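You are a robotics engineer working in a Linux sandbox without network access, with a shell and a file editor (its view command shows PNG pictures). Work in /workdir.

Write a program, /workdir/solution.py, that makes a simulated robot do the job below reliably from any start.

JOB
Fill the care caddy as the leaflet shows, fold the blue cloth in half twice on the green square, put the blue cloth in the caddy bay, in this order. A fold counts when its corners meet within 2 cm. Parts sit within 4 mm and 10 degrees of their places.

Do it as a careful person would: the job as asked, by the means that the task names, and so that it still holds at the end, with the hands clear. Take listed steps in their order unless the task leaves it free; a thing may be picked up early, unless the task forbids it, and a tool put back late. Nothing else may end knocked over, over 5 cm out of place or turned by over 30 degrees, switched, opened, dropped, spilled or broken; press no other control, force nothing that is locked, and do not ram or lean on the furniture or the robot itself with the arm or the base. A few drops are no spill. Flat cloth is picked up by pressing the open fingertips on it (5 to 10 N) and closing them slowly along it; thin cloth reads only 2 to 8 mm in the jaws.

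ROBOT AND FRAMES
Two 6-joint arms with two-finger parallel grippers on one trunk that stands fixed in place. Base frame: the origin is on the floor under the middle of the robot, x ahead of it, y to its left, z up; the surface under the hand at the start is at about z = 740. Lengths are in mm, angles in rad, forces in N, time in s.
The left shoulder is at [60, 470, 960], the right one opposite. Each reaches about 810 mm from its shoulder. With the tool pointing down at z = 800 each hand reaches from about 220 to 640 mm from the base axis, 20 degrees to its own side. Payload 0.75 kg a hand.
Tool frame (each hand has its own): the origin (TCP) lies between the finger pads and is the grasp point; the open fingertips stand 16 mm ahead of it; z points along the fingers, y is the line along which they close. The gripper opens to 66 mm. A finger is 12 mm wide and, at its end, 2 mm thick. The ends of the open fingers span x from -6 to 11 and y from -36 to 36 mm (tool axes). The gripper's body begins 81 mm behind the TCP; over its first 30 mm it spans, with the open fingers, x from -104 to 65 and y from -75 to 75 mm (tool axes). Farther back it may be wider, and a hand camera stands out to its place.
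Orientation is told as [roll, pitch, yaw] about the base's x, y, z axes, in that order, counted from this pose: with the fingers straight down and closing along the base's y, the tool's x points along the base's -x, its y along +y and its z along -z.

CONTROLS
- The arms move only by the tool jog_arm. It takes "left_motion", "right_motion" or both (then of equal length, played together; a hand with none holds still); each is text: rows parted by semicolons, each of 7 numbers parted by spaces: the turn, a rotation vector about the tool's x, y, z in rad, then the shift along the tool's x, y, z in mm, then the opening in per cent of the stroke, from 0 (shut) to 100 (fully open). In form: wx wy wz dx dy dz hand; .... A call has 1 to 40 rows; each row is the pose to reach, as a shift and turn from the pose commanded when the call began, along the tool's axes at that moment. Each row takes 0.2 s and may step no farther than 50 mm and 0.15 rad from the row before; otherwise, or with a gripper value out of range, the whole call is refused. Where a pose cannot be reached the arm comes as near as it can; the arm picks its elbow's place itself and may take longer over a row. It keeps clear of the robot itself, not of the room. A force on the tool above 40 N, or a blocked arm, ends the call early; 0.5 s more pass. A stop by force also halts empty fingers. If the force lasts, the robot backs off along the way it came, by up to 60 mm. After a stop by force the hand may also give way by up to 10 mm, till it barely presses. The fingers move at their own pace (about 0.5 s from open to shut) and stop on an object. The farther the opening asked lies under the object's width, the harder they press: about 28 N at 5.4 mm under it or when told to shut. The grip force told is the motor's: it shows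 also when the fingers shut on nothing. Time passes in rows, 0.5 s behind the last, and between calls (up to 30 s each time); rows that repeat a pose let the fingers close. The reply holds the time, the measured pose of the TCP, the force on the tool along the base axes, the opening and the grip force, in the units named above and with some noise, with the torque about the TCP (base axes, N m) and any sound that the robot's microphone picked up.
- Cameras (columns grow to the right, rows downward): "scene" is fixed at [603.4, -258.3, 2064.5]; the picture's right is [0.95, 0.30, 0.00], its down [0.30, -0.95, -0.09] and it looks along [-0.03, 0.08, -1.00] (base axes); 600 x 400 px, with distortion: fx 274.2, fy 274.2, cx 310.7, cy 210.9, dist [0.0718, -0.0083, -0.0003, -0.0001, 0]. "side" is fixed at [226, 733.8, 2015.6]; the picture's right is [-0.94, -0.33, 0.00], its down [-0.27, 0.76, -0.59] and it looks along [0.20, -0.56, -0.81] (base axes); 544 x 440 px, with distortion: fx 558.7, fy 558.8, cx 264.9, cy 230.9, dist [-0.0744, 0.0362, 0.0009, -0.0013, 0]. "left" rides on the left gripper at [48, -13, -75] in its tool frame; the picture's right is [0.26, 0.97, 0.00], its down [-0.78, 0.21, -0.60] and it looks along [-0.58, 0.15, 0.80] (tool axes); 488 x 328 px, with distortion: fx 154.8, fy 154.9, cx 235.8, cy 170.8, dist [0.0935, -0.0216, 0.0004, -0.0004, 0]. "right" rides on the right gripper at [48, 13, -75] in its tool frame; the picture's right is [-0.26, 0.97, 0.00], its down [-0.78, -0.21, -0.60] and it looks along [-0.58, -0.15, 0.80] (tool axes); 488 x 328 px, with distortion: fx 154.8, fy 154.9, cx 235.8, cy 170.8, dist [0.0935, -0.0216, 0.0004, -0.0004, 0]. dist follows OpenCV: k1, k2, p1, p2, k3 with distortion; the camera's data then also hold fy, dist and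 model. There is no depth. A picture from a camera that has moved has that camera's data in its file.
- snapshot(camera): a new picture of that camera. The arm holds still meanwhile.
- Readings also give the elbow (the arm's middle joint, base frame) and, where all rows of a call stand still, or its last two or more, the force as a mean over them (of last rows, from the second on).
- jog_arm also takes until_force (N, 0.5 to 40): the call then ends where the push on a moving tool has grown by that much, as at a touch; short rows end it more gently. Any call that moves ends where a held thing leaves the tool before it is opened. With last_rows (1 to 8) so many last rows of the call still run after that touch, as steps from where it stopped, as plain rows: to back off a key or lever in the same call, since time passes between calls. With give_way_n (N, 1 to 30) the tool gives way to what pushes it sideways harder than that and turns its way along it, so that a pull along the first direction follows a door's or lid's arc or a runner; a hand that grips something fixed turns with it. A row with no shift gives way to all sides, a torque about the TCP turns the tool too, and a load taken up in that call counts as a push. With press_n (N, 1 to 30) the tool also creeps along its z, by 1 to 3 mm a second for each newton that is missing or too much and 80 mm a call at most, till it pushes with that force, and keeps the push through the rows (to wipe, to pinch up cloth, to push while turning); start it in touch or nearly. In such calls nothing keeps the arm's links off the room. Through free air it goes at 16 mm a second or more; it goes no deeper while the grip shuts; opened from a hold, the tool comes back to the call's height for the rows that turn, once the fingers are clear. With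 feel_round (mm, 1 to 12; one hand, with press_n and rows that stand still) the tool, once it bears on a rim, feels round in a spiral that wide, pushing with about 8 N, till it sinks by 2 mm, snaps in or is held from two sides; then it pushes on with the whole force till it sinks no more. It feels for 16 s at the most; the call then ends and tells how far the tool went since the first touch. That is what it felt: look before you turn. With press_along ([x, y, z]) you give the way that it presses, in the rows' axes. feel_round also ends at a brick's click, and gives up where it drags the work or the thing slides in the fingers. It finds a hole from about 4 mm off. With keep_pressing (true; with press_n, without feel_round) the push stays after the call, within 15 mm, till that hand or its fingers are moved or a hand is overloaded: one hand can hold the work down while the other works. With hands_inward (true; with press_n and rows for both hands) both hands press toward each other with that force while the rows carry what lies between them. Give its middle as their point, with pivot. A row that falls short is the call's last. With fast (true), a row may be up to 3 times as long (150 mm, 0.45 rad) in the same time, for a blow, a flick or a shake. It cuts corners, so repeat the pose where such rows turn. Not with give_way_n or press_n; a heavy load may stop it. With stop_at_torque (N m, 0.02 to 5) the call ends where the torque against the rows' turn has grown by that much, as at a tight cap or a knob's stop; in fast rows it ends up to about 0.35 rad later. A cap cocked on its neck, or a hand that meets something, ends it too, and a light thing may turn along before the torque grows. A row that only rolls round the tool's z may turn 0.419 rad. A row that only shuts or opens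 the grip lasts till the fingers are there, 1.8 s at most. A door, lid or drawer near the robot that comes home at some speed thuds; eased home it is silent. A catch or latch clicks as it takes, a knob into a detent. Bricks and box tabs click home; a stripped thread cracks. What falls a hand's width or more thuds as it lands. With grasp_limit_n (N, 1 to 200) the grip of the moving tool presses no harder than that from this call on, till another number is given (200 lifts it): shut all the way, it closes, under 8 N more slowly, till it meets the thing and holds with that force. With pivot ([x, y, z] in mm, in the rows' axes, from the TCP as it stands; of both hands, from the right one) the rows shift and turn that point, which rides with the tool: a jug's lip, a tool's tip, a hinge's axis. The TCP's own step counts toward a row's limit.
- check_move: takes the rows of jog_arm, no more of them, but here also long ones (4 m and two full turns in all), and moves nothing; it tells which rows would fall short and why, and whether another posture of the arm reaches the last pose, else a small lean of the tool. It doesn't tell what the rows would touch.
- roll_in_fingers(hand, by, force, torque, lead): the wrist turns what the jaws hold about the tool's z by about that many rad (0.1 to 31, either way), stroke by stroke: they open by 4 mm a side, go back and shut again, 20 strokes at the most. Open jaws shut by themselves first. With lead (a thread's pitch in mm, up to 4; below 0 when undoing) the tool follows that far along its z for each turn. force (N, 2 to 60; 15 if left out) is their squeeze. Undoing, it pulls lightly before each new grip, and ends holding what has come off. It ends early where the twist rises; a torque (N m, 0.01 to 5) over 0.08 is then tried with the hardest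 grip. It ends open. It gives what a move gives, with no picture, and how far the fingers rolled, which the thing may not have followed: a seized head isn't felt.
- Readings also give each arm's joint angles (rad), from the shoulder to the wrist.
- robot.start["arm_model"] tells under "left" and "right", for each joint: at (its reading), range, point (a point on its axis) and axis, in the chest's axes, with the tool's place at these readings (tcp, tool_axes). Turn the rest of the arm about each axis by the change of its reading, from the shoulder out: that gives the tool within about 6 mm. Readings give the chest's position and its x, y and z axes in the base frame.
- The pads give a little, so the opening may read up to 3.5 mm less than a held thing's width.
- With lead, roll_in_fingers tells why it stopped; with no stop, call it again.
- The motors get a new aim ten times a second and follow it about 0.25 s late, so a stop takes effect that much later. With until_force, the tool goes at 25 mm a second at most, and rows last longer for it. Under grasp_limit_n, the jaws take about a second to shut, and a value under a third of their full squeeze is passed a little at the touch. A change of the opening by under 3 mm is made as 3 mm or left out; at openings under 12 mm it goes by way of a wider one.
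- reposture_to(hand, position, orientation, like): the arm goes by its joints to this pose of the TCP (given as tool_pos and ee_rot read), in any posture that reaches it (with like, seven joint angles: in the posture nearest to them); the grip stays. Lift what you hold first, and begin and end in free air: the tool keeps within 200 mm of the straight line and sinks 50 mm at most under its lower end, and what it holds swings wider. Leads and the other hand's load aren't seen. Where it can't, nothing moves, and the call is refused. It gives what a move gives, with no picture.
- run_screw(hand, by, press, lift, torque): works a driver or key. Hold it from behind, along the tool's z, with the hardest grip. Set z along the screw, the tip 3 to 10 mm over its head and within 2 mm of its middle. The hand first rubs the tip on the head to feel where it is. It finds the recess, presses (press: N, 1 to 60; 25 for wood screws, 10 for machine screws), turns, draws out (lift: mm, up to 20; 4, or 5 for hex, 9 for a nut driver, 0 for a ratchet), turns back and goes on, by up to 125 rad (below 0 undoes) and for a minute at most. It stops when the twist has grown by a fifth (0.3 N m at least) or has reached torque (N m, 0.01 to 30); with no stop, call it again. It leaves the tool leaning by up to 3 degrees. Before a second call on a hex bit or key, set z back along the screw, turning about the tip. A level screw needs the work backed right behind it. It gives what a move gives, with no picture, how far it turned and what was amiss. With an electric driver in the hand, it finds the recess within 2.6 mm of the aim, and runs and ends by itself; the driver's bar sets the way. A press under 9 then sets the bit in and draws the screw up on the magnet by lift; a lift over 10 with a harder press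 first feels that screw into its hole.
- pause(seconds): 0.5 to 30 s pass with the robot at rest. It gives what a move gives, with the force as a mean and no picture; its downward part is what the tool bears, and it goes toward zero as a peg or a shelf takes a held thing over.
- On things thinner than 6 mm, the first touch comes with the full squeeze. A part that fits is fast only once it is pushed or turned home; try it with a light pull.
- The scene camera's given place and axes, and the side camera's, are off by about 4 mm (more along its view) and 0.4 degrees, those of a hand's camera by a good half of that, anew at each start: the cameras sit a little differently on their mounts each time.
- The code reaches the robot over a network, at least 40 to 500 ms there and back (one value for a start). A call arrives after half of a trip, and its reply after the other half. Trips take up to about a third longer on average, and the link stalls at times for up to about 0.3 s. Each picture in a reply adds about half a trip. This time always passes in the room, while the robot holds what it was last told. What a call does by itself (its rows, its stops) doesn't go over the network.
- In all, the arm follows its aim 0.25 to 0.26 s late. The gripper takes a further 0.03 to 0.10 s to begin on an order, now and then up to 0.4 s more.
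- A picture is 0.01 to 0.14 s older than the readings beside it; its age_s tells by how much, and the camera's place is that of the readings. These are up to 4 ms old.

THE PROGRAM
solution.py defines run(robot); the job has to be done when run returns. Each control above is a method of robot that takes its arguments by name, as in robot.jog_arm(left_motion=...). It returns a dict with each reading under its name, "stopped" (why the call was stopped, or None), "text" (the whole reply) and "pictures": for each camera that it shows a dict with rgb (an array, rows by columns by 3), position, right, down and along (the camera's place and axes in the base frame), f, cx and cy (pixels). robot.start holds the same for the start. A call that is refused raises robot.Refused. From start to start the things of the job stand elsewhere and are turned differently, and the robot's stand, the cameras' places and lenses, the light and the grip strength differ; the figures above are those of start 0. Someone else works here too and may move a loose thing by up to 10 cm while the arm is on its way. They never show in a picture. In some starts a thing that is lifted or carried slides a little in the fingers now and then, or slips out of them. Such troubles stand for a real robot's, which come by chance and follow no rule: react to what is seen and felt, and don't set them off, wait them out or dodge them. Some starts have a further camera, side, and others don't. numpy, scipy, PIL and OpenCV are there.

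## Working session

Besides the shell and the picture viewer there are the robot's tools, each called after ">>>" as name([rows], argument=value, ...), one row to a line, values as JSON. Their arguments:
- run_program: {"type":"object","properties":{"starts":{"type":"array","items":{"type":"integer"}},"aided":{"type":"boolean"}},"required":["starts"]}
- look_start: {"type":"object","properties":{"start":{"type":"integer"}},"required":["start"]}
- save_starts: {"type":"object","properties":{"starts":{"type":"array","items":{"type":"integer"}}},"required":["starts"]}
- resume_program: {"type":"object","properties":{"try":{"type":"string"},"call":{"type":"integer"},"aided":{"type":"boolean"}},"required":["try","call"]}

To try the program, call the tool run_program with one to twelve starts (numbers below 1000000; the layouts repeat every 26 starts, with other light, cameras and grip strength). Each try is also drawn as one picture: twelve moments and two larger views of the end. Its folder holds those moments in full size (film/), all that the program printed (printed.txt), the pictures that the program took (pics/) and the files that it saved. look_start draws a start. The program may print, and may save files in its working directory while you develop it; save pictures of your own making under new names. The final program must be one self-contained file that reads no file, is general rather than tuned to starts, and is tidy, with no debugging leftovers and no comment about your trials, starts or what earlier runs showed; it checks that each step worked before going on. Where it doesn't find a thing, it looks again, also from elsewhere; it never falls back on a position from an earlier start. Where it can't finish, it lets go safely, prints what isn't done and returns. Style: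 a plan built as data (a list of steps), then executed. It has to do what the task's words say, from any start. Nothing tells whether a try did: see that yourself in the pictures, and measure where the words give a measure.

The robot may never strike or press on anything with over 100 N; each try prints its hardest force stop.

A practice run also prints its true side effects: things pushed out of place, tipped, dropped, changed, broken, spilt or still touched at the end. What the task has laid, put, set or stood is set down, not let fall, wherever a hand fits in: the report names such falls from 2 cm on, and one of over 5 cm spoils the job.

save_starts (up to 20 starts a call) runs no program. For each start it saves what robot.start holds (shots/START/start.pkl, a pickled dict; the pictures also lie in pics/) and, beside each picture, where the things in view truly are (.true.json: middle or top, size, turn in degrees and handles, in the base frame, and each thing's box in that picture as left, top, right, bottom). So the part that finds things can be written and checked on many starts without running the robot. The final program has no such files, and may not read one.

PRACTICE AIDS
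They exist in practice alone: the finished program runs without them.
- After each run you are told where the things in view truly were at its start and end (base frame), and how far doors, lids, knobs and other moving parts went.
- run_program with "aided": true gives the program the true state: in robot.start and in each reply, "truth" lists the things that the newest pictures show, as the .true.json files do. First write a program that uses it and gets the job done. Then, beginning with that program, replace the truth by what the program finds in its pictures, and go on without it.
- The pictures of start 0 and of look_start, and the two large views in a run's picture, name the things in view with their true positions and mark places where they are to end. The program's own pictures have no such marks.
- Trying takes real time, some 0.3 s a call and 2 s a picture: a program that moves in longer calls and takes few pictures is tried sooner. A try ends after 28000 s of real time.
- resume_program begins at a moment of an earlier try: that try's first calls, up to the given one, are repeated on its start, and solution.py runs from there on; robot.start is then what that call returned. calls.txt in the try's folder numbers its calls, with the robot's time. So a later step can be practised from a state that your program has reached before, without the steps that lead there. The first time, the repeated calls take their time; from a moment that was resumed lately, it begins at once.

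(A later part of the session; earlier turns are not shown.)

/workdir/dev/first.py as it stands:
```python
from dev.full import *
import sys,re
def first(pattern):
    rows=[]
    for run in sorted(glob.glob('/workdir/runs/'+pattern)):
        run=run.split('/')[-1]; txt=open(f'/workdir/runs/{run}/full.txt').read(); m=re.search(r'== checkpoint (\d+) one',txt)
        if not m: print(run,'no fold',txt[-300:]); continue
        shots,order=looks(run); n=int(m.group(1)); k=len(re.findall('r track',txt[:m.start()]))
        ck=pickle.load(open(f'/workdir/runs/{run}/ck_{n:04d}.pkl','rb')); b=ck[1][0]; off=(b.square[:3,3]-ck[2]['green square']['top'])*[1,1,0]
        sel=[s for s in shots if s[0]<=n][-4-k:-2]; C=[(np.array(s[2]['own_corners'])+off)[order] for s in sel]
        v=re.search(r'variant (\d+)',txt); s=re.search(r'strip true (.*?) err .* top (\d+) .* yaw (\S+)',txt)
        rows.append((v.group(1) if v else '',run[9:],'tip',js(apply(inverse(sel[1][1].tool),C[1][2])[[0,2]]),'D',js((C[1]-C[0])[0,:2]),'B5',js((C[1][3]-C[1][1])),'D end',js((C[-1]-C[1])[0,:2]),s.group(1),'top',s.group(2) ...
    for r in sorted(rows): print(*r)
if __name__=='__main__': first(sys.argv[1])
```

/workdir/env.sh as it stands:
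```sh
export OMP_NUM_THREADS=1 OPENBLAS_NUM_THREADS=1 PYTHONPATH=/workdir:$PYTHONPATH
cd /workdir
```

>>> run_program(starts=[235,239,241,242,252,258,261,265,267,268,278,284])

```text
start 235: the program ran to its end; ended at 212 s after 81 calls; force stops 0; side effects: none; picture: runs/106_start235/film.png
truly, at the start (base frame, mm): grease tub middle [318.0, 280.0, 764.0], turned 23.0 degrees; oil bottle middle [314.0, 113.0, 785.0], turned -151.0 degrees; red nozzle brush middle [277.0, -146.0, 793.0], turned -61.0 degrees; yellow nozzle brush middle [325.0, -76.0, 793.0], turned -124.0 degrees; purple nozzle brush middle [327.0, 33.0, 793.0], turned -76.0 degrees; grease tub lid middle [275.0, 195.0, 746.0], turned 81.0 degrees; oil bottle cap middle [294.0, -17.0, 749.0], turned 88.0 degrees; blue cloth middle [452.0, -188.0, 741.0], its own corners [[265.0, -106.0, 741.0], [363.0, -365.0, 741.0], [630.0, -271.0, 741.0], [529.0, -8.0, 743.0]], 100% lying open; green square top [527.0, -515.0, 740.0], turned 90.0 degrees; caddy bay top [462.0, 100.0, 744.0], turned 90.0 degrees; care caddy middle [462.0, 155.0, 750.0], turned -90.0 degrees
truly, at the end (base frame, mm): grease tub middle [318.0, 280.0, 764.0], turned 23.0 degrees; oil bottle middle [314.0, 113.0, 785.0], turned -151.0 degrees; red nozzle brush middle [277.0, -146.0, 793.0], turned -61.0 degrees; yellow nozzle brush middle [325.0, -76.0, 793.0], turned -124.0 degrees; purple nozzle brush middle [327.0, 33.0, 793.0], turned -76.0 degrees; grease tub lid middle [275.0, 195.0, 746.0], turned 81.0 degrees; oil bottle cap middle [294.0, -17.0, 749.0], turned 88.0 degrees; blue cloth middle [391.0, -448.0, 745.0], its own corners [[345.0, -298.0, 741.0], [330.0, -579.0, 741.0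], [298.0, -573.0, 741.0], [353.0, -301.0, 743.0]], 54% lying open; green square top [527.0, -515.0, 740.0], turned 90.0 degrees; caddy bay top [462.0, 100.0, 744.0], turned 90.0 degrees; seal tin middle [422.0, 717.0, 750.0], turned -78.0 degrees; fuse carton middle [512.0, 713.0, 750.0], turned -96.0 degrees; folded orange t-shirt middle [448.0, -979.0, 749.0], turned -91.0 degrees; folded orange t-shirt middle [431.0, -984.0, 769.0], turned -89.0 degrees; care caddy middle [462.0, 155.0, 750.0], turned -90.0 degrees; filter cartridge middle [602.0, 718.0, 750.0], turned -90.0 degrees
truly, parts that move: white spares box right front ear turns from 90 (shut) to 0 (open) degrees: -0 at the start, -0 to -0 on the way, -0 at the end

start 239: the program ran to its end; ended at 218 s after 84 calls; force stops 0; side effects: none; picture: runs/106_start239/film.png
truly, at the start (base frame, mm): grease tub middle [309.0, 216.0, 764.0], turned 100.0 degrees; oil bottle middle [394.0, -87.0, 785.0], turned 147.0 degrees; red nozzle brush middle [308.0, -86.0, 793.0], turned -75.0 degrees; yellow nozzle brush middle [391.0, -194.0, 793.0], turned -64.0 degrees; purple nozzle brush middle [361.0, 33.0, 793.0], turned -57.0 degrees; grease tub lid middle [294.0, 75.0, 746.0], turned 90.0 degrees; oil bottle cap middle [338.0, -228.0, 749.0], turned 133.0 degrees; blue cloth middle [576.0, -181.0, 741.0], its own corners [[425.0, -46.0, 751.0], [438.0, -324.0, 741.0], [721.0, -313.0, 741.0], [704.0, -33.0, 743.0]], 100% lying open; green square top [577.0, -565.0, 740.0], turned 90.0 degrees; caddy bay top [512.0, 50.0, 744.0], turned 90.0 degrees; care caddy middle [512.0, 105.0, 750.0], turned -90.0 degrees
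truly, at the end (base frame, mm): grease tub middle [309.0, 216.0, 764.0], turned 100.0 degrees; oil bottle middle [394.0, -87.0, 785.0], turned 147.0 degrees; red nozzle brush middle [308.0, -86.0, 793.0], turned -75.0 degrees; yellow nozzle brush middle [391.0, -194.0, 793.0], turned -64.0 degrees; purple nozzle brush middle [361.0, 33.0, 793.0], turned -57.0 degrees; grease tub lid middle [294.0, 75.0, 746.0], turned 90.0 degrees; oil bottle cap middle [338.0, -228.0, 749.0], turned 133.0 degrees; blue cloth middle [395.0, -453.0, 745.0], its own corners [[350.0, -301.0, 741.0], [336.0, -582.0, 741.0], [313.0, -578.0, 741.0], [367.0, -308.0, 743.0]], 48% lying open; green square top [577.0, -565.0, 740.0], turned 90.0 degrees; caddy bay top [512.0, 50.0, 744.0], turned 90.0 degrees; seal tin middle [472.0, 668.0, 750.0], turned -78.0 degrees; fuse carton middle [562.0, 663.0, 750.0], turned -96.0 degrees; filter cartridge middle [652.0, 668.0, 750.0], turned -90.0 degrees; care caddy middle [512.0, 105.0, 750.0], turned -90.0 degrees; folded orange t-shirt middle [498.0, -1029.0, 749.0], turned -91.0 degrees; folded orange t-shirt middle [481.0, -1034.0, 769.0], turned -89.0 degrees
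truly, parts that move: white spares box right front ear turns from 90 (shut) to 0 (open) degrees: -0 at the start, -0 to -0 on the way, -0 at the end

start 241: the program ran to its end; ended at 216 s after 92 calls; force stops 0; side effects: none; picture: runs/106_start241/film.png
truly, at the start (base frame, mm): grease tub middle [356.0, 228.0, 764.0], turned 39.0 degrees; oil bottle middle [407.0, 61.0, 785.0], turned 23.0 degrees; red nozzle brush middle [393.0, -102.0, 793.0], turned -92.0 degrees; yellow nozzle brush middle [428.0, -225.0, 793.0], turned -94.0 degrees; purple nozzle brush middle [388.0, -36.0, 793.0], turned -79.0 degrees; grease tub lid middle [385.0, 130.0, 746.0], turned -162.0 degrees; oil bottle cap middle [409.0, -152.0, 749.0], turned 113.0 degrees; blue cloth middle [618.0, -195.0, 741.0], its own corners [[468.0, -53.0, 741.0], [476.0, -334.0, 741.0], [759.0, -331.0, 741.0], [752.0, -50.0, 743.0]], 100% lying open; green square top [627.0, -565.0, 740.0], turned 90.0 degrees; caddy bay top [562.0, 50.0, 744.0], turned 90.0 degrees; care caddy middle [562.0, 105.0, 750.0], turned -90.0 degrees
truly, at the end (base frame, mm): grease tub middle [356.0, 228.0, 764.0], turned 39.0 degrees; oil bottle middle [407.0, 61.0, 785.0], turned 23.0 degrees; red nozzle brush middle [393.0, -102.0, 793.0], turned -92.0 degrees; yellow nozzle brush middle [428.0, -225.0, 793.0], turned -94.0 degrees; purple nozzle brush middle [388.0, -36.0, 793.0], turned -79.0 degrees; grease tub lid middle [385.0, 130.0, 746.0], turned -162.0 degrees; oil bottle cap middle [409.0, -152.0, 749.0], turned 113.0 degrees; blue cloth middle [405.0, -479.0, 743.0], its own corners [[332.0, -339.0, 741.0], [342.0, -619.0, 741.0], [332.0, -612.0, 743.0], [347.0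, -337.0, 742.0]], 53% lying open; green square top [627.0, -565.0, 740.0], turned 90.0 degrees; caddy bay top [562.0, 50.0, 744.0], turned 90.0 degrees; seal tin middle [522.0, 668.0, 750.0], turned -78.0 degrees; fuse carton middle [612.0, 663.0, 750.0], turned -96.0 degrees; folded orange t-shirt middle [548.0, -1029.0, 749.0], turned -91.0 degrees; folded orange t-shirt middle [531.0, -1034.0, 769.0], turned -89.0 degrees; white spares box right front ear middle [529.0, 771.0, 741.0], turned to -0.0 degrees (shut 90.0, open 0.0)
truly, parts that move: white spares box right front ear turns from 90 (shut) to 0 (open) degrees: -0 at the start, -0 to -0 on the way, -0 at the end

start 242: the program ran to its end; ended at 221 s after 80 calls; force stops 0; side effects: none; picture: runs/106_start242/film.png
truly, at the start (base frame, mm): grease tub middle [379.0, 282.0, 764.0], turned 115.0 degrees; oil bottle middle [372.0, -158.0, 785.0], turned 141.0 degrees; red nozzle brush middle [346.0, 0.0, 793.0], turned -84.0 degrees; yellow nozzle brush middle [412.0, -78.0, 793.0], turned -108.0 degrees; purple nozzle brush middle [459.0, -55.0, 793.0], turned -61.0 degrees; grease tub lid middle [375.0, 120.0, 746.0], turned 73.0 degrees; oil bottle cap middle [383.0, 200.0, 749.0], turned 123.0 degrees; blue cloth middle [621.0, -150.0, 741.0], its own corners [[481.0, 1.0, 741.0], [470.0, -280.0, 741.0], [753.0, -296.0, 741.0], [764.0, -15.0, 743.0]], 100% lying open; green square top [627.0, -515.0, 740.0], turned 90.0 degrees; caddy bay top [562.0, 100.0, 744.0], turned 90.0 degrees; care caddy middle [562.0, 155.0, 750.0], turned -90.0 degrees
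truly, at the end (base frame, mm): grease tub middle [379.0, 282.0, 764.0], turned 115.0 degrees; oil bottle middle [372.0, -158.0, 785.0], turned 141.0 degrees; red nozzle brush middle [346.0, 0.0, 793.0], turned -84.0 degrees; yellow nozzle brush middle [412.0, -78.0, 793.0], turned -108.0 degrees; purple nozzle brush middle [459.0, -55.0, 793.0], turned -61.0 degrees; grease tub lid middle [375.0, 120.0, 746.0], turned 73.0 degrees; oil bottle cap middle [383.0, 200.0, 749.0], turned 123.0 degrees; blue cloth middle [416.0, -482.0, 743.0], its own corners [[357.0, -335.0, 741.0], [346.0, -615.0, 741.0], [335.0, -614.0, 742.0], [356.0, -341.0, 742.0]], 54% lying open; green square top [627.0, -515.0, 740.0], turned 90.0 degrees; caddy bay top [562.0, 100.0, 744.0], turned 90.0 degrees; seal tin middle [522.0, 717.0, 750.0], turned -78.0 degrees; folded orange t-shirt middle [548.0, -979.0, 749.0], turned -91.0 degrees; folded orange t-shirt middle [531.0, -984.0, 769.0], turned -89.0 degrees; care caddy middle [562.0, 155.0, 750.0], turned -90.0 degrees; fuse carton middle [612.0, 713.0, 750.0], turned -96.0 degrees

start 252: the program ran to its end; ended at 203 s after 81 calls; force stops 0; side effects: none; picture: runs/106_start252/film.png
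truly, at the start (base frame, mm): grease tub middle [316.0, 222.0, 764.0], turned -99.0 degrees; oil bottle middle [379.0, -41.0, 785.0], turned 152.0 degrees; red nozzle brush middle [286.0, -123.0, 793.0], turned -121.0 degrees; yellow nozzle brush middle [343.0, -230.0, 793.0], turned -63.0 degrees; purple nozzle brush middle [282.0, -62.0, 793.0], turned -103.0 degrees; grease tub lid middle [363.0, 36.0, 746.0], turned 99.0 degrees; oil bottle cap middle [374.0, 186.0, 749.0], turned 131.0 degrees; blue cloth middle [495.0, -223.0, 741.0], its own corners [[364.0, -64.0, 741.0], [336.0, -344.0, 741.0], [618.0, -376.0, 741.0], [645.0, -97.0, 743.0]], 100% lying open; green square top [577.0, -565.0, 740.0], turned 90.0 degrees; caddy bay top [512.0, 50.0, 744.0], turned 90.0 degrees; care caddy middle [512.0, 105.0, 750.0], turned -90.0 degrees
truly, at the end (base frame, mm): grease tub middle [316.0, 222.0, 764.0], turned -99.0 degrees; oil bottle middle [379.0, -41.0, 785.0], turned 152.0 degrees; red nozzle brush middle [286.0, -123.0, 793.0], turned -121.0 degrees; yellow nozzle brush middle [343.0, -230.0, 793.0], turned -63.0 degrees; purple nozzle brush middle [282.0, -62.0, 793.0], turned -103.0 degrees; grease tub lid middle [363.0, 36.0, 746.0], turned 99.0 degrees; oil bottle cap middle [374.0, 186.0, 749.0], turned 131.0 degrees; blue cloth middle [399.0, -448.0, 744.0], its own corners [[337.0, -299.0, 741.0], [332.0, -580.0, 741.0], [331.0, -587.0, 742.0], [342.0, -309.0, 743.0]], 53% lying open; green square top [577.0, -565.0, 740.0], turned 90.0 degrees; caddy bay top [512.0, 50.0, 744.0], turned 90.0 degrees; seal tin middle [472.0, 667.0, 750.0], turned -78.0 degrees; fuse carton middle [562.0, 663.0, 750.0], turned -96.0 degrees; filter cartridge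 middle [652.0, 668.0, 750.0], turned -90.0 degrees; folded orange t-shirt middle [498.0, -1029.0, 749.0], turned -91.0 degrees; care caddy middle [512.0, 105.0, 750.0], turned -90.0 degrees; folded orange t-shirt middle [481.0, -1034.0, 769.0], turned -89.0 degrees
truly, parts that move: white spares box right front ear turns from 90 (shut) to 0 (open) degrees: -0 at the start, -0 to -0 on the way, -0 at the end

start 258: the program ran to its end; ended at 206 s after 82 calls; force stops 0; side effects: none; picture: runs/106_start258/film.png
truly, at the start (base frame, mm): grease tub middle [373.0, 199.0, 764.0], turned 75.0 degrees; oil bottle middle [365.0, 24.0, 785.0], turned -178.0 degrees; red nozzle brush middle [331.0, -69.0, 793.0], turned -57.0 degrees; yellow nozzle brush middle [345.0, -159.0, 793.0], turned -97.0 degrees; purple nozzle brush middle [284.0, -88.0, 793.0], turned -58.0 degrees; grease tub lid middle [318.0, 100.0, 746.0], turned 104.0 degrees; oil bottle cap middle [329.0, -208.0, 749.0], turned 140.0 degrees; blue cloth middle [506.0, -219.0, 741.0], its own corners [[357.0, -76.0, 741.0], [363.0, -357.0, 741.0], [646.0, -356.0, 741.0], [641.0, -76.0, 743.0]], 100% lying open; green square top [577.0, -565.0, 740.0], turned 90.0 degrees; caddy bay top [512.0, 50.0, 744.0], turned 90.0 degrees; care caddy middle [512.0, 105.0, 750.0], turned -90.0 degrees; caddy leaflet middle [747.0, 32.0, 873.0], turned -91.0 degrees
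truly, at the end (base frame, mm): grease tub middle [373.0, 199.0, 764.0], turned 75.0 degrees; oil bottle middle [365.0, 24.0, 785.0], turned -178.0 degrees; red nozzle brush middle [331.0, -69.0, 793.0], turned -57.0 degrees; yellow nozzle brush middle [345.0, -159.0, 793.0], turned -97.0 degrees; purple nozzle brush middle [284.0, -88.0, 793.0], turned -58.0 degrees; grease tub lid middle [318.0, 100.0, 746.0], turned 104.0 degrees; oil bottle cap middle [329.0, -208.0, 749.0], turned 140.0 degrees; blue cloth middle [396.0, -425.0, 742.0], its own corners [[303.0, -294.0, 741.0], [342.0, -571.0, 741.0], [342.0, -566.0, 743.0], [329.0, -292.0, 742.0]], 53% lying open; green square top [577.0, -565.0, 740.0], turned 90.0 degrees; caddy bay top [512.0, 50.0, 744.0], turned 90.0 degrees; seal tin middle [472.0, 668.0, 750.0], turned -78.0 degrees; fuse carton middle [562.0, 663.0, 750.0], turned -96.0 degrees; filter cartridge middle [652.0, 668.0, 750.0], turned -90.0 degrees; care caddy middle [512.0, 105.0, 750.0], turned -90.0 degrees; folded orange t-shirt middle [498.0, -1029.0, 749.0], turned -91.0 degrees; folded orange t-shirt middle [481.0, -1034.0, 769.0], turned -89.0 degrees
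truly, parts that move: white spares box right front ear turns from 90 (shut) to 0 (open) degrees: -0 at the start, -0 to -0 on the way, -0 at the end

start 261: the program ran to its end; ended at 219 s after 81 calls; force stops 0; side effects: none; picture: runs/106_start261/film.png
truly, at the start (base frame, mm): grease tub middle [318.0, 280.0, 764.0], turned 23.0 degrees; oil bottle middle [314.0, 113.0, 785.0], turned -151.0 degrees; red nozzle brush middle [277.0, -146.0, 793.0], turned -61.0 degrees; yellow nozzle brush middle [325.0, -76.0, 793.0], turned -124.0 degrees; purple nozzle brush middle [327.0, 33.0, 793.0], turned -76.0 degrees; grease tub lid middle [275.0, 195.0, 746.0], turned 81.0 degrees; oil bottle cap middle [294.0, -17.0, 749.0], turned 88.0 degrees; blue cloth middle [452.0, -188.0, 741.0], its own corners [[265.0, -106.0, 741.0], [363.0, -365.0, 741.0], [630.0, -271.0, 741.0], [529.0, -8.0, 743.0]], 100% lying open; green square top [527.0, -515.0, 740.0], turned 90.0 degrees; caddy bay top [462.0, 100.0, 744.0], turned 90.0 degrees; care caddy middle [462.0, 155.0, 750.0], turned -90.0 degrees
truly, at the end (base frame, mm): grease tub middle [318.0, 280.0, 764.0], turned 23.0 degrees; oil bottle middle [314.0, 113.0, 785.0], turned -151.0 degrees; red nozzle brush middle [277.0, -146.0, 793.0], turned -61.0 degrees; yellow nozzle brush middle [325.0, -76.0, 793.0], turned -124.0 degrees; purple nozzle brush middle [327.0, 33.0, 793.0], turned -76.0 degrees; grease tub lid middle [275.0, 195.0, 746.0], turned 81.0 degrees; oil bottle cap middle [294.0, -17.0, 749.0], turned 88.0 degrees; blue cloth middle [389.0, -458.0, 743.0], its own corners [[303.0, -324.0, 741.0], [337.0, -602.0, 741.0], [336.0, -602.0, 743.0], [311.0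, -324.0, 743.0]], 54% lying open; green square top [527.0, -515.0, 740.0], turned 90.0 degrees; caddy bay top [462.0, 100.0, 744.0], turned 90.0 degrees; seal tin middle [422.0, 717.0, 750.0], turned -78.0 degrees; folded orange t-shirt middle [448.0, -979.0, 749.0], turned -91.0 degrees; folded orange t-shirt middle [431.0, -984.0, 769.0], turned -89.0 degrees; fuse carton middle [512.0, 713.0, 750.0], turned -96.0 degrees; care caddy middle [462.0, 155.0, 750.0], turned -90.0 degrees; filter cartridge middle [602.0, 718.0, 750.0], turned -90.0 degrees
truly, parts that move: white spares box right front ear turns from 90 (shut) to 0 (open) degrees: -0 at the start, -0 to -0 on the way, -0 at the end

start 265: the program ran to its end; ended at 218 s after 96 calls; force stops 0; side effects: none; picture: runs/106_start265/film.png
truly, at the start (base frame, mm): grease tub middle [310.0, 216.0, 764.0], turned 100.0 degrees; oil bottle middle [394.0, -87.0, 785.0], turned 147.0 degrees; red nozzle brush middle [308.0, -87.0, 793.0], turned -75.0 degrees; yellow nozzle brush middle [391.0, -194.0, 793.0], turned -64.0 degrees; purple nozzle brush middle [361.0, 33.0, 793.0], turned -57.0 degrees; grease tub lid middle [294.0, 75.0, 746.0], turned 90.0 degrees; oil bottle cap middle [338.0, -228.0, 749.0], turned 133.0 degrees; blue cloth middle [576.0, -182.0, 741.0], its own corners [[425.0, -46.0, 751.0], [438.0, -324.0, 741.0], [720.0, -314.0, 741.0], [704.0, -33.0, 743.0]], 100% lying open; green square top [577.0, -565.0, 740.0], turned 90.0 degrees; caddy bay top [512.0, 50.0, 744.0], turned 90.0 degrees; care caddy middle [512.0, 105.0, 750.0], turned -90.0 degrees
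truly, at the end (base frame, mm): grease tub middle [310.0, 216.0, 764.0], turned 100.0 degrees; oil bottle middle [394.0, -87.0, 785.0], turned 147.0 degrees; red nozzle brush middle [308.0, -87.0, 793.0], turned -75.0 degrees; yellow nozzle brush middle [391.0, -194.0, 793.0], turned -64.0 degrees; purple nozzle brush middle [361.0, 33.0, 793.0], turned -57.0 degrees; grease tub lid middle [294.0, 75.0, 746.0], turned 90.0 degrees; oil bottle cap middle [338.0, -228.0, 749.0], turned 133.0 degrees; blue cloth middle [390.0, -446.0, 746.0], its own corners [[331.0, -297.0, 741.0], [330.0, -579.0, 741.0], [328.0, -574.0, 742.0], [352.0, -301.0, 743.0]], 44% lying open; green square top [577.0, -565.0, 740.0], turned 90.0 degrees; caddy bay top [512.0, 50.0, 744.0], turned 90.0 degrees; seal tin middle [472.0, 667.0, 750.0], turned -78.0 degrees; fuse carton middle [562.0, 663.0, 750.0], turned -96.0 degrees; folded orange t-shirt middle [498.0, -1029.0, 749.0], turned -91.0 degrees; folded orange t-shirt middle [481.0, -1034.0, 769.0], turned -89.0 degrees; filter cartridge middle [652.0, 668.0, 750.0], turned -90.0 degrees; care caddy middle [512.0, 105.0, 750.0], turned -90.0 degrees
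truly, parts that move: white spares box right front ear turns from 90 (shut) to 0 (open) degrees: -0 at the start, -0 to -0 on the way, -0 at the end

start 267: the program ran to its end; ended at 219 s after 91 calls; force stops 0; side effects: none; picture: runs/106_start267/film.png
truly, at the start (base frame, mm): grease tub middle [356.0, 228.0, 764.0], turned 39.0 degrees; oil bottle middle [407.0, 60.0, 785.0], turned 23.0 degrees; red nozzle brush middle [392.0, -102.0, 793.0], turned -92.0 degrees; yellow nozzle brush middle [427.0, -226.0, 793.0], turned -94.0 degrees; purple nozzle brush middle [388.0, -36.0, 793.0], turned -79.0 degrees; grease tub lid middle [385.0, 130.0, 746.0], turned -162.0 degrees; oil bottle cap middle [409.0, -152.0, 749.0], turned 113.0 degrees; blue cloth middle [618.0, -195.0, 741.0], its own corners [[468.0, -53.0, 741.0], [476.0, -334.0, 741.0], [759.0, -332.0, 741.0], [752.0, -51.0, 743.0]], 100% lying open; green square top [627.0, -565.0, 740.0], turned 90.0 degrees; caddy bay top [562.0, 50.0, 744.0], turned 90.0 degrees; care caddy middle [562.0, 105.0, 750.0], turned -90.0 degrees
truly, at the end (base frame, mm): grease tub middle [356.0, 228.0, 764.0], turned 39.0 degrees; oil bottle middle [407.0, 60.0, 785.0], turned 23.0 degrees; red nozzle brush middle [392.0, -102.0, 793.0], turned -92.0 degrees; yellow nozzle brush middle [427.0, -226.0, 793.0], turned -94.0 degrees; purple nozzle brush middle [388.0, -36.0, 793.0], turned -79.0 degrees; grease tub lid middle [385.0, 130.0, 746.0], turned -162.0 degrees; oil bottle cap middle [409.0, -152.0, 749.0], turned 113.0 degrees; blue cloth middle [413.0, -483.0, 743.0], its own corners [[346.0, -340.0, 741.0], [348.0, -621.0, 741.0], [340.0, -619.0, 742.0], [350.0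, -344.0, 743.0]], 53% lying open; green square top [627.0, -565.0, 740.0], turned 90.0 degrees; caddy bay top [562.0, 50.0, 744.0], turned 90.0 degrees; seal tin middle [522.0, 667.0, 750.0], turned -78.0 degrees; fuse carton middle [612.0, 663.0, 750.0], turned -96.0 degrees; folded orange t-shirt middle [548.0, -1029.0, 749.0], turned -91.0 degrees; white spares box right front ear middle [530.0, 770.0, 741.0], turned to -0.0 degrees (shut 90.0, open 0.0); folded orange t-shirt middle [531.0, -1034.0, 769.0], turned -89.0 degrees
truly, parts that move: white spares box right front ear turns from 90 (shut) to 0 (open) degrees: -0 at the start, -0 to -0 on the way, -0 at the end

start 268: the program ran to its end; ended at 205 s after 83 calls; force stops 0; side effects: none; picture: runs/106_start268/film.png
truly, at the start (base frame, mm): grease tub middle [379.0, 282.0, 764.0], turned 115.0 degrees; oil bottle middle [372.0, -158.0, 785.0], turned 141.0 degrees; red nozzle brush middle [346.0, 0.0, 793.0], turned -84.0 degrees; yellow nozzle brush middle [412.0, -78.0, 793.0], turned -108.0 degrees; purple nozzle brush middle [459.0, -55.0, 793.0], turned -61.0 degrees; grease tub lid middle [375.0, 120.0, 746.0], turned 73.0 degrees; oil bottle cap middle [383.0, 200.0, 749.0], turned 123.0 degrees; blue cloth middle [621.0, -150.0, 741.0], its own corners [[481.0, 1.0, 741.0], [470.0, -280.0, 741.0], [753.0, -296.0, 741.0], [764.0, -15.0, 743.0]], 100% lying open; green square top [627.0, -515.0, 740.0], turned 90.0 degrees; caddy bay top [562.0, 100.0, 744.0], turned 90.0 degrees; care caddy middle [562.0, 155.0, 750.0], turned -90.0 degrees
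truly, at the end (base frame, mm): grease tub middle [379.0, 282.0, 764.0], turned 115.0 degrees; oil bottle middle [372.0, -158.0, 785.0], turned 141.0 degrees; red nozzle brush middle [346.0, 0.0, 793.0], turned -84.0 degrees; yellow nozzle brush middle [412.0, -78.0, 793.0], turned -108.0 degrees; purple nozzle brush middle [459.0, -55.0, 793.0], turned -61.0 degrees; grease tub lid middle [375.0, 120.0, 746.0], turned 73.0 degrees; oil bottle cap middle [383.0, 200.0, 749.0], turned 123.0 degrees; blue cloth middle [417.0, -477.0, 743.0], its own corners [[353.0, -332.0, 741.0], [348.0, -613.0, 741.0], [340.0, -608.0, 743.0], [362.0, -335.0, 743.0]], 54% lying open; green square top [627.0, -515.0, 740.0], turned 90.0 degrees; caddy bay top [562.0, 100.0, 744.0], turned 90.0 degrees; seal tin middle [522.0, 717.0, 750.0], turned -78.0 degrees; folded orange t-shirt middle [548.0, -979.0, 749.0], turned -91.0 degrees; folded orange t-shirt middle [531.0, -984.0, 769.0], turned -89.0 degrees; care caddy middle [562.0, 155.0, 750.0], turned -90.0 degrees; fuse carton middle [612.0, 713.0, 750.0], turned -96.0 degrees

start 278: the program ran to its end; ended at 213 s after 80 calls; force stops 0; side effects: none; picture: runs/106_start278/film.png
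truly, at the start (base frame, mm): grease tub middle [316.0, 222.0, 764.0], turned -99.0 degrees; oil bottle middle [379.0, -41.0, 785.0], turned 152.0 degrees; red nozzle brush middle [286.0, -123.0, 793.0], turned -121.0 degrees; yellow nozzle brush middle [343.0, -230.0, 793.0], turned -63.0 degrees; purple nozzle brush middle [282.0, -62.0, 793.0], turned -103.0 degrees; grease tub lid middle [363.0, 36.0, 746.0], turned 99.0 degrees; oil bottle cap middle [374.0, 186.0, 749.0], turned 131.0 degrees; blue cloth middle [495.0, -223.0, 741.0], its own corners [[364.0, -64.0, 741.0], [336.0, -344.0, 741.0], [618.0, -376.0, 741.0], [645.0, -97.0, 743.0]], 100% lying open; green square top [577.0, -565.0, 740.0], turned 90.0 degrees; caddy bay top [512.0, 50.0, 744.0], turned 90.0 degrees; care caddy middle [512.0, 105.0, 750.0], turned -90.0 degrees
truly, at the end (base frame, mm): grease tub middle [316.0, 222.0, 764.0], turned -99.0 degrees; oil bottle middle [379.0, -41.0, 785.0], turned 152.0 degrees; red nozzle brush middle [286.0, -123.0, 793.0], turned -121.0 degrees; yellow nozzle brush middle [343.0, -230.0, 793.0], turned -63.0 degrees; purple nozzle brush middle [282.0, -62.0, 793.0], turned -103.0 degrees; grease tub lid middle [363.0, 36.0, 746.0], turned 99.0 degrees; oil bottle cap middle [374.0, 186.0, 749.0], turned 131.0 degrees; blue cloth middle [385.0, -459.0, 746.0], its own corners [[337.0, -309.0, 741.0], [324.0, -590.0, 741.0], [298.0, -578.0, 741.0], [357.0, -310.0, 742.0]], 51% lying open; green square top [577.0, -565.0, 740.0], turned 90.0 degrees; caddy bay top [512.0, 50.0, 744.0], turned 90.0 degrees; seal tin middle [472.0, 667.0, 750.0], turned -78.0 degrees; fuse carton middle [562.0, 663.0, 750.0], turned -96.0 degrees; white spares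 box right front ear middle [480.0, 770.0, 741.0], turned to -0.0 degrees (shut 90.0, open 0.0); filter cartridge middle [652.0, 668.0, 750.0], turned -90.0 degrees; folded orange t-shirt middle [498.0, -1029.0, 749.0], turned -91.0 degrees; folded orange t-shirt middle [481.0, -1034.0, 769.0], turned -89.0 degrees
truly, parts that move: white spares box right front ear turns from 90 (shut) to 0 (open) degrees: -0 at the start, -0 to -0 on the way, -0 at the end

start 284: the program ran to its end; ended at 194 s after 80 calls; force stops 0; side effects: none; picture: runs/106_start284/film.png
truly, at the start (base frame, mm): grease tub middle [373.0, 199.0, 764.0], turned 75.0 degrees; oil bottle middle [365.0, 24.0, 785.0], turned -178.0 degrees; red nozzle brush middle [331.0, -69.0, 793.0], turned -57.0 degrees; yellow nozzle brush middle [345.0, -159.0, 793.0], turned -97.0 degrees; purple nozzle brush middle [284.0, -88.0, 793.0], turned -58.0 degrees; grease tub lid middle [318.0, 100.0, 746.0], turned 104.0 degrees; oil bottle cap middle [329.0, -208.0, 749.0], turned 140.0 degrees; blue cloth middle [506.0, -219.0, 741.0], its own corners [[357.0, -76.0, 741.0], [363.0, -357.0, 741.0], [646.0, -356.0, 741.0], [641.0, -76.0, 743.0]], 100% lying open; green square top [577.0, -565.0, 740.0], turned 90.0 degrees; caddy bay top [512.0, 50.0, 744.0], turned 90.0 degrees; care caddy middle [512.0, 105.0, 750.0], turned -90.0 degrees
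truly, at the end (base frame, mm): grease tub middle [373.0, 199.0, 764.0], turned 75.0 degrees; oil bottle middle [365.0, 24.0, 785.0], turned -178.0 degrees; red nozzle brush middle [331.0, -69.0, 793.0], turned -57.0 degrees; yellow nozzle brush middle [345.0, -159.0, 793.0], turned -97.0 degrees; purple nozzle brush middle [284.0, -88.0, 793.0], turned -58.0 degrees; grease tub lid middle [318.0, 100.0, 746.0], turned 104.0 degrees; oil bottle cap middle [329.0, -205.0, 749.0], turned 98.0 degrees; blue cloth middle [388.0, -458.0, 746.0], its own corners [[339.0, -310.0, 741.0], [332.0, -590.0, 741.0], [300.0, -582.0, 741.0], [349.0, -310.0, 742.0]], 52% lying open; green square top [577.0, -565.0, 740.0], turned 90.0 degrees; caddy bay top [512.0, 50.0, 744.0], turned 90.0 degrees; seal tin middle [472.0, 667.0, 750.0], turned -78.0 degrees; fuse carton middle [562.0, 663.0, 750.0], turned -96.0 degrees; white spares box right front ear middle [480.0, 770.0, 741.0], turned to -0.0 degrees (shut 90.0, open 0.0); filter cartridge middle [652.0, 668.0, 750.0], turned -90.0 degrees; care caddy middle [512.0, 105.0, 750.0], turned -90.0 degrees; folded orange t-shirt middle [498.0, -1029.0, 749.0], turned -91.0 degrees
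truly, parts that move: white spares box right front ear turns from 90 (shut) to 0 (open) degrees: -0 at the start, -0 to -0 on the way, -0 at the end
```

```bash
cd /workdir && . ./env.sh && python -m dev.first '106_*'; python -m dev.first '10[23]_*' | grep '^3\|^ ' | head -20
```

```text
  File "/workdir/lib.py", line 1330, in travel
    raise Trouble(f"the {arm.name} arm was stopped: {arm.reply['stopped'] or 'out of reach'}")
 calls 65 wall 178 cpu 10
  File "/workdir/lib.py", line 1330, in travel
    raise Trouble(f"the {arm.name} arm was stopped: {arm.reply['stopped'] or 'out of reach'}")
 calls 77 wall 244 cpu 10
3 102 tip [-8,1] D [16,11] B5 [-15,-4,14] D end [-22,0] A [25,-2] B [-19,12] seen [14,2] [-16,13] top 38 yaw 4
3 79 tip [3,6] D [12,8] B5 [0,7,2] D end [-30,-4] A [17,6] B [1,8] seen [11,6] [3,7] top 16 yaw 9
3 83 tip [6,7] D [15,11] B5 [-4,-18,8] D end [-1,0] A [4,3] B [-11,2] seen [3,1] [-3,1] top 20 yaw -2
3 85 tip [-4,5] D [7,6] B5 [9,-10,1] D end [0,0] A [10,7] B [8,-6] seen [12,9] [12,-4] top 17 yaw 0
3 86 tip [9,4] D [14,12] B5 [7,13,4] D end [-46,-4] A [18,15] B [5,12] seen [10,14] [8,12] top 25 yaw 9
3 96 tip [3,8] D [14,11] B5 [2,-11,3] D end [-2,0] A [8,8] B [1,-3] seen [7,8] [1,2] top 19 yaw 1
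Traceback (most recent call last):
  File "<frozen runpy>", line 203, in _run_module_as_main
  File "<frozen runpy>", line 88, in _run_code
  File "/workdir/dev/first.py", line 14, in <module>
    if __name__=='__main__': first(sys.argv[1])
                             ~~~~~^^^^^^^^^^^^^
  File "/workdir/dev/first.py", line 9, in first
    ck=pickle.load(open(f'/workdir/runs/{run}/ck_{n:04d}.pkl','rb')); b=ck[1][0]; off=(b.square[:3,3]-ck[2]['green square']['top'])*[1,1,0]
                                                                                                      ~~~~~^^^^^^^^^^^^^^^^
KeyError: 'green square'
```

```bash
cd /workdir && . ./env.sh && python - <<'E'
from dev.sub import *
sub('dev/first.py',"""off=(b.square[:3,3]-ck[2]['green square']['top'])*[1,1,0]""","""off=(b.square[:3,3]-ck[2]['green square']['top'])*[1,1,0] if 'green square' in ck[2] else np.zeros(3)""")
E
python -m dev.first '106_*'; tail -5 runs/106_start235/full.txt; grep -h "strip true" runs/106_*/full.txt
```

```text
  R variant 1
   far corner 0.78 [-0.6  0.7  0. ]
   pinch width 1.8
== checkpoint 81 one
 calls 81 wall 255 cpu 9Traceback (most recent call last):
  File "<frozen runpy>", line 203, in _run_module_as_main
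  File "<frozen runpy>", line 88, in _run_code
  File "/workdir/dev/first.py", line 14, in <module>
    if __name__=='__main__': first(sys.argv[1])
                             ~~~~~^^^^^^^^^^^^^
  File "/workdir/dev/first.py", line 10, in first
    sel=[s for s in shots if s[0]<=n][-4-k:-2]; C=[(np.array(s[2]['own_corners'])+off)[order] for s in sel]
                                                             ~~~~^^^^^^^^^^^^^^^
TypeError: 'NoneType' object is not subscriptable
```

```bash
cd /workdir && . ./env.sh && for r in runs/09[5-9]_* runs/10[0-4]_*; do if grep -q "R fix" $r/full.txt 2>/dev/null; then echo "== $r"; grep -E "strip true|R fix|R slid" $r/full.txt | sed 's/ err .*top/ top/; s/  R //; s/strip true //' | cut -c1-110; fi; done | tail -150
```

```text
A [-5,35] B [0,13] seen [-6,27] [-1,12] top 41 [129,133,136,132,138,118,89] yaw -7
fix A [36. 12. 18.]
A [22,5] B [0,12] seen [22,8] [1,13] top 33 [123,124,120,120,123,124,107] yaw -9
fix A [12. 22. 34.]
A [9,23] B [-2,9] seen [18,13] [0,9] top 29 [130,122,121,121,125,123,111] yaw -7
fix A [15. 18. 18.]
A [4,23] B [-2,9] seen [4,16] [-1,9] top 27 [121,115,115,116,120,110,46] yaw -3
slid [  0.  -22.3   0. ]
A [5,24] B [-5,4] seen [11,14] [-1,4] top 24 [124,119,119,122,128,99,41] yaw -1
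== runs/100_start5
A [18,8] B [7,7] seen [17,6] [8,7] top 17 [137,139,142,148,149,114,83] yaw 8
fix A [16. 23. 18.]
== runs/100_start50
A [27,3] B [-1,16] seen [15,2] [0,13] top 27 [127,138,140,145,147,146,146] yaw 10
fix B [23. 12. 18.]
== runs/100_start8
A [19,5] B [14,1] seen [20,7] [15,2] top 19 [145,143,146,150,149,148,149] yaw 7
fix A [13. 23. 34.]
A [13,-7] B [16,-2] seen [5,0] [15,3] top 20 [121,126,131,139,140,141,146] yaw 9
slid [21.6 -0.   0. ]
A [13,-6] B [16,-2] seen [11,0] [15,1] top 20 [118,122,126,134,135,137,141] yaw 9
fix B [12. 21. 18.]
A [14,1] B [2,-11] seen [22,6] [4,3] top 25 [132,127,126,125,126,121,118] yaw 7
fix A [12. 23. 34.]
A [28,30] B [3,-8] seen [13,28] [1,1] top 24 [118,120,121,125,126,126,123] yaw 9
slid [29.3 -0.   0. ]
A [28,30] B [4,-9] seen [16,26] [7,0] top 23 [125,127,125,127,129,127,125] yaw 10
fix A [16. 12. 18.]
A [39,26] B [-4,-1] seen [13,11] [-21,13] top 23 [106,108,113,117,119,116,120] yaw 16
slid [24.8 -0.   0. ]
A [38,26] B [-4,-2] seen [24,21] [-17,9] top 22 [119,116,113,113,111,109,102] yaw 16
fix A [12. 13. 34.]
A [41,23] B [-5,-1] seen [-1,14] [-23,9] top 25 [101,103,107,107,109,106,108] yaw 24
slid [37. -0.  0.]
A [42,23] B [-5,-3] seen [0,17] [-19,8] top 25 [111,109,107,108,106,104,99] yaw 25
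fix B [44. 15. 18.]
A [42,24] B [-5,4] seen [19,24] [2,0] top 25 [115,114,113,114,113,111,106] yaw 26
slid [27.6 -0.   0. ]
A [41,23] B [-1,4] seen [21,31] [5,2] top 25 [135,133,131,133,133,132,126] yaw 26
== runs/102_start105
A [11,11] B [19,-8] seen [13,11] [21,-7] top 20 [142,145,145,149,151,148,150] yaw 9
fix B [ 9. 23. 34.]
A [10,11] B [9,-4] seen [8,12] [-16,-4] top 25 [42,144,153,139,128,118,102] yaw -6
fix B [28. 22. 18.]
A [10,12] B [26,21] seen [11,9] [9,3] top 21 [33,137,135,128,128,124,113] yaw -2
== runs/102_start109
A [13,-2] B [-27,10] seen [7,2] [-27,12] top 40 [65,105,121,124,126,122,92] yaw -2
fix B [33. 12. 18.]
A [-7,24] B [9,-3] seen [-7,26] [12,0] top 39 [66,106,121,126,130,111,86] yaw -0
fix A [29. 12. 18.]
A [17,15] B [0,-2] seen [17,23] [-1,3] top 37 [75,117,127,128,126,114,87] yaw -2
fix A [16. 12. 18.]
A [10,5] B [1,-2] seen [-1,6] [-8,3] top 36 [90,110,112,112,116,113,89] yaw -0
== runs/102_start112
A [14,5] B [6,3] seen [15,8] [9,3] top 16 [140,144,145,149,148,148,144] yaw 9
fix A [17. 22. 18.]
A [12,5] B [6,2] seen [2,3] [6,3] top 16 [133,137,139,141,143,141,143] yaw 16
slid [61.5 -0.   0. ]
A [12,5] B [4,1] seen [14,6] [5,2] top 16 [130,133,135,137,137,138,137] yaw 16
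== runs/102_start122
A [13,6] B [4,2] seen [15,9] [6,3] top 16 [139,144,144,147,145,107,76] yaw 7
fix A [17. 22. 18.]
A [6,1] B [4,-3] seen [4,5] [5,1] top 18 [136,137,138,137,138,101,68] yaw 11
== runs/102_start131
A [-13,31] B [1,12] seen [-15,32] [3,12] top 37 [120,123,123,125,128,137,141] yaw 5
fix A [32. 12. 18.]
A [29,3] B [0,12] seen [24,12] [3,12] top 33 [127,125,126,125,125,134,136] yaw 4
fix A [12. 19. 34.]
A [12,4] B [0,11] seen [13,6] [1,8] top 30 [118,119,119,122,124,131,135] yaw 4
== runs/102_start135
A [17,1] B [-19,9] seen [12,2] [-20,10] top 35 [82,124,128,128,126,124,108] yaw -0
fix B [30. 14. 18.]
A [5,16] B [5,-3] seen [2,16] [7,0] top 36 [82,124,128,130,130,135,107] yaw 0
fix A [25. 16. 18.]
A [14,10] B [2,-2] seen [13,13] [4,1] top 35 [89,126,127,130,129,133,104] yaw 1
fix A [18. 18. 18.]
A [15,5] B [-3,2] seen [17,24] [-1,3] top 34 [91,118,120,120,119,123,109] yaw 0
fix A [15. 12. 18.]
A [38,24] B [-7,6] seen [-1,15] [-5,6] top 33 [0,116,117,119,118,121,56] yaw 2
== runs/102_start138
A [12,7] B [2,1] seen [15,11] [4,2] top 18 [145,145,146,146,144,146,142] yaw 1
fix A [17. 20. 18.]
A [10,8] B [2,-1] seen [3,14] [2,1] top 19 [137,139,139,138,138,142,138] yaw 4
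== runs/102_start148
A [32,-1] B [-18,13] seen [19,3] [-19,16] top 35 [81,106,128,127,126,105,76] yaw 9
fix B [30. 10. 18.]
A [10,25] B [14,-17] seen [3,27] [14,-11] top 35 [0,105,127,133,137,108,77] yaw 9
fix A [25. 12. 18.]
A [21,5] B [5,-5] seen [14,9] [2,2] top 33 [77,110,132,134,133,103,72] yaw 11
fix A [17. 21. 18.]
== runs/102_start154
A [4,2] B [-14,8] seen [2,2] [-14,10] top 21 [136,132,132,130,130,130,132] yaw 1
fix B [28. 13. 18.]
A [3,3] B [8,7] seen [1,4] [6,6] top 20 [134,129,131,130,130,131,134] yaw 3
== runs/103_start102
A [25,-2] B [-19,12] seen [14,2] [-16,13] top 38 [80,119,132,130,129,129,130] yaw 4
fix B [28. 11. 18.]
A [1,23] B [11,-11] seen [-1,25] [11,-12] top 39 [63,107,126,128,131,137,138] yaw 5
fix A [26. 12. 18.]
A [5,8] B [7,-9] seen [6,10] [3,2] top 35 [89,128,134,133,135,139,136] yaw 4
== runs/103_start53
A [0,30] B [1,11] seen [3,27] [2,11] top 39 [124,126,125,128,140,143,142] yaw 5
fix A [25. 12. 18.]
A [0,38] B [0,11] seen [19,-4] [-34,72] top 37 [107,109,118,124,124,124,0] yaw -1
fix B [35.  8. 18.]
A [-23,59] B [60,-48] seen [-34,43] [2,1] top 27 [101,106,114,119,122,124,120] yaw 5
fix A [39. 12. 18.]
== runs/103_start57
A [19,5] B [-13,1] seen [16,7] [-4,1] top 43 [100,123,124,122,125,124,106] yaw -2
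fix A [17. 23. 18.]
A [11,15] B [-13,-1] seen [11,14] [-4,1] top 39 [106,123,124,127,129,132,111] yaw -3
fix A [20. 17. 18.]
A [6,-6] B [-18,3] seen [3,3] [-6,2] top 38 [103,122,123,127,128,127,118] yaw -4
== runs/103_start59
A [16,20] B [35,16] seen [19,18] [35,15] top 52 [103,118,122,122,125,121,119] yaw -1
fix B [ 9. 10. 34.]
A [22,27] B [27,14] seen [19,31] [-5,-7] top 52 [24,95,106,102,95,96,103] yaw -12
slid [32.4 -0.   0. ]
A [42,28] B [30,13] seen [39,27] [-3,1] top 40 [42,100,106,100,93,87,93] yaw -15
fix A [12. 12. 34.]
A [21,20] B [31,12] seen [21,19] [29,11] top 37 [94,100,108,100,96,93,103] yaw -11
slid [37.9 -0.   0. ]
A [23,30] B [31,6] seen [24,38] [34,16] top 30 [100,115,117,115,114,109,112] yaw -11
fix A [12. 12. 34.]
A [-6,15] B [30,6] seen [-2,6] [26,21] top 30 [116,114,114,113,112,109,112] yaw -12
fix B [ 9.  8. 34.]
A [-16,17] B [19,1] seen [-5,10] [8,6] top 35 [0,128,125,118,112,106,96] yaw -25
slid [51.3 -0.   0. ]
A [-16,17] B [23,-1] seen [-8,7] [24,4] top 42 [120,122,117,115,112,107,105] yaw -26
fix B [ 9. 18. 34.]
A [-19,21] B [1,6] seen [-10,14] [1,9] top 30 [0,83,126,120,114,110,105] yaw -38
slid [37. -0.  0.]
A [-20,22] B [11,5] seen [-9,12] [9,-7] top 23 [0,122,120,117,116,115,117] yaw -40
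== runs/103_start70
A [14,18] B [29,18] seen [13,22] [22,17] top 48 [101,119,113,112,110,112,86] yaw 0
fix B [ 9.  9. 34.]
A [9,24] B [-4,-7] seen [15,6] [17,-18] top 48 [0,104,122,130,121,115,47] yaw -6
fix B [11. 28. 34.]
== runs/103_start86
A [18,15] B [5,12] seen [10,14] [8,12] top 25 [131,133,136,141,143,142,141] yaw 9
fix A [21. 17. 18.]
A [17,0] B [2,7] seen [6,2] [4,6] top 17 [126,126,131,133,134,131,132] yaw 11
slid [53.5 -0.   0. ]
A [17,1] B [3,5] seen [16,3] [4,7] top 17 [124,127,131,135,136,136,135] yaw 11
fix A [16. 25. 18.]
A [-30,15] B [1,6] seen [1,2] [4,6] top 27 [125,131,137,139,141,139,140] yaw 3
== runs/104_start165
A [-1,-6] B [-32,12] seen [3,-4] [-30,13] top 18 [133,126,126,128,130,128,106] yaw 1
fix B [14. 24. 18.]
A [-5,-1] B [-20,15] seen [-7,1] [-7,1] top 18 [0,129,126,124,125,126,111] yaw 2
```

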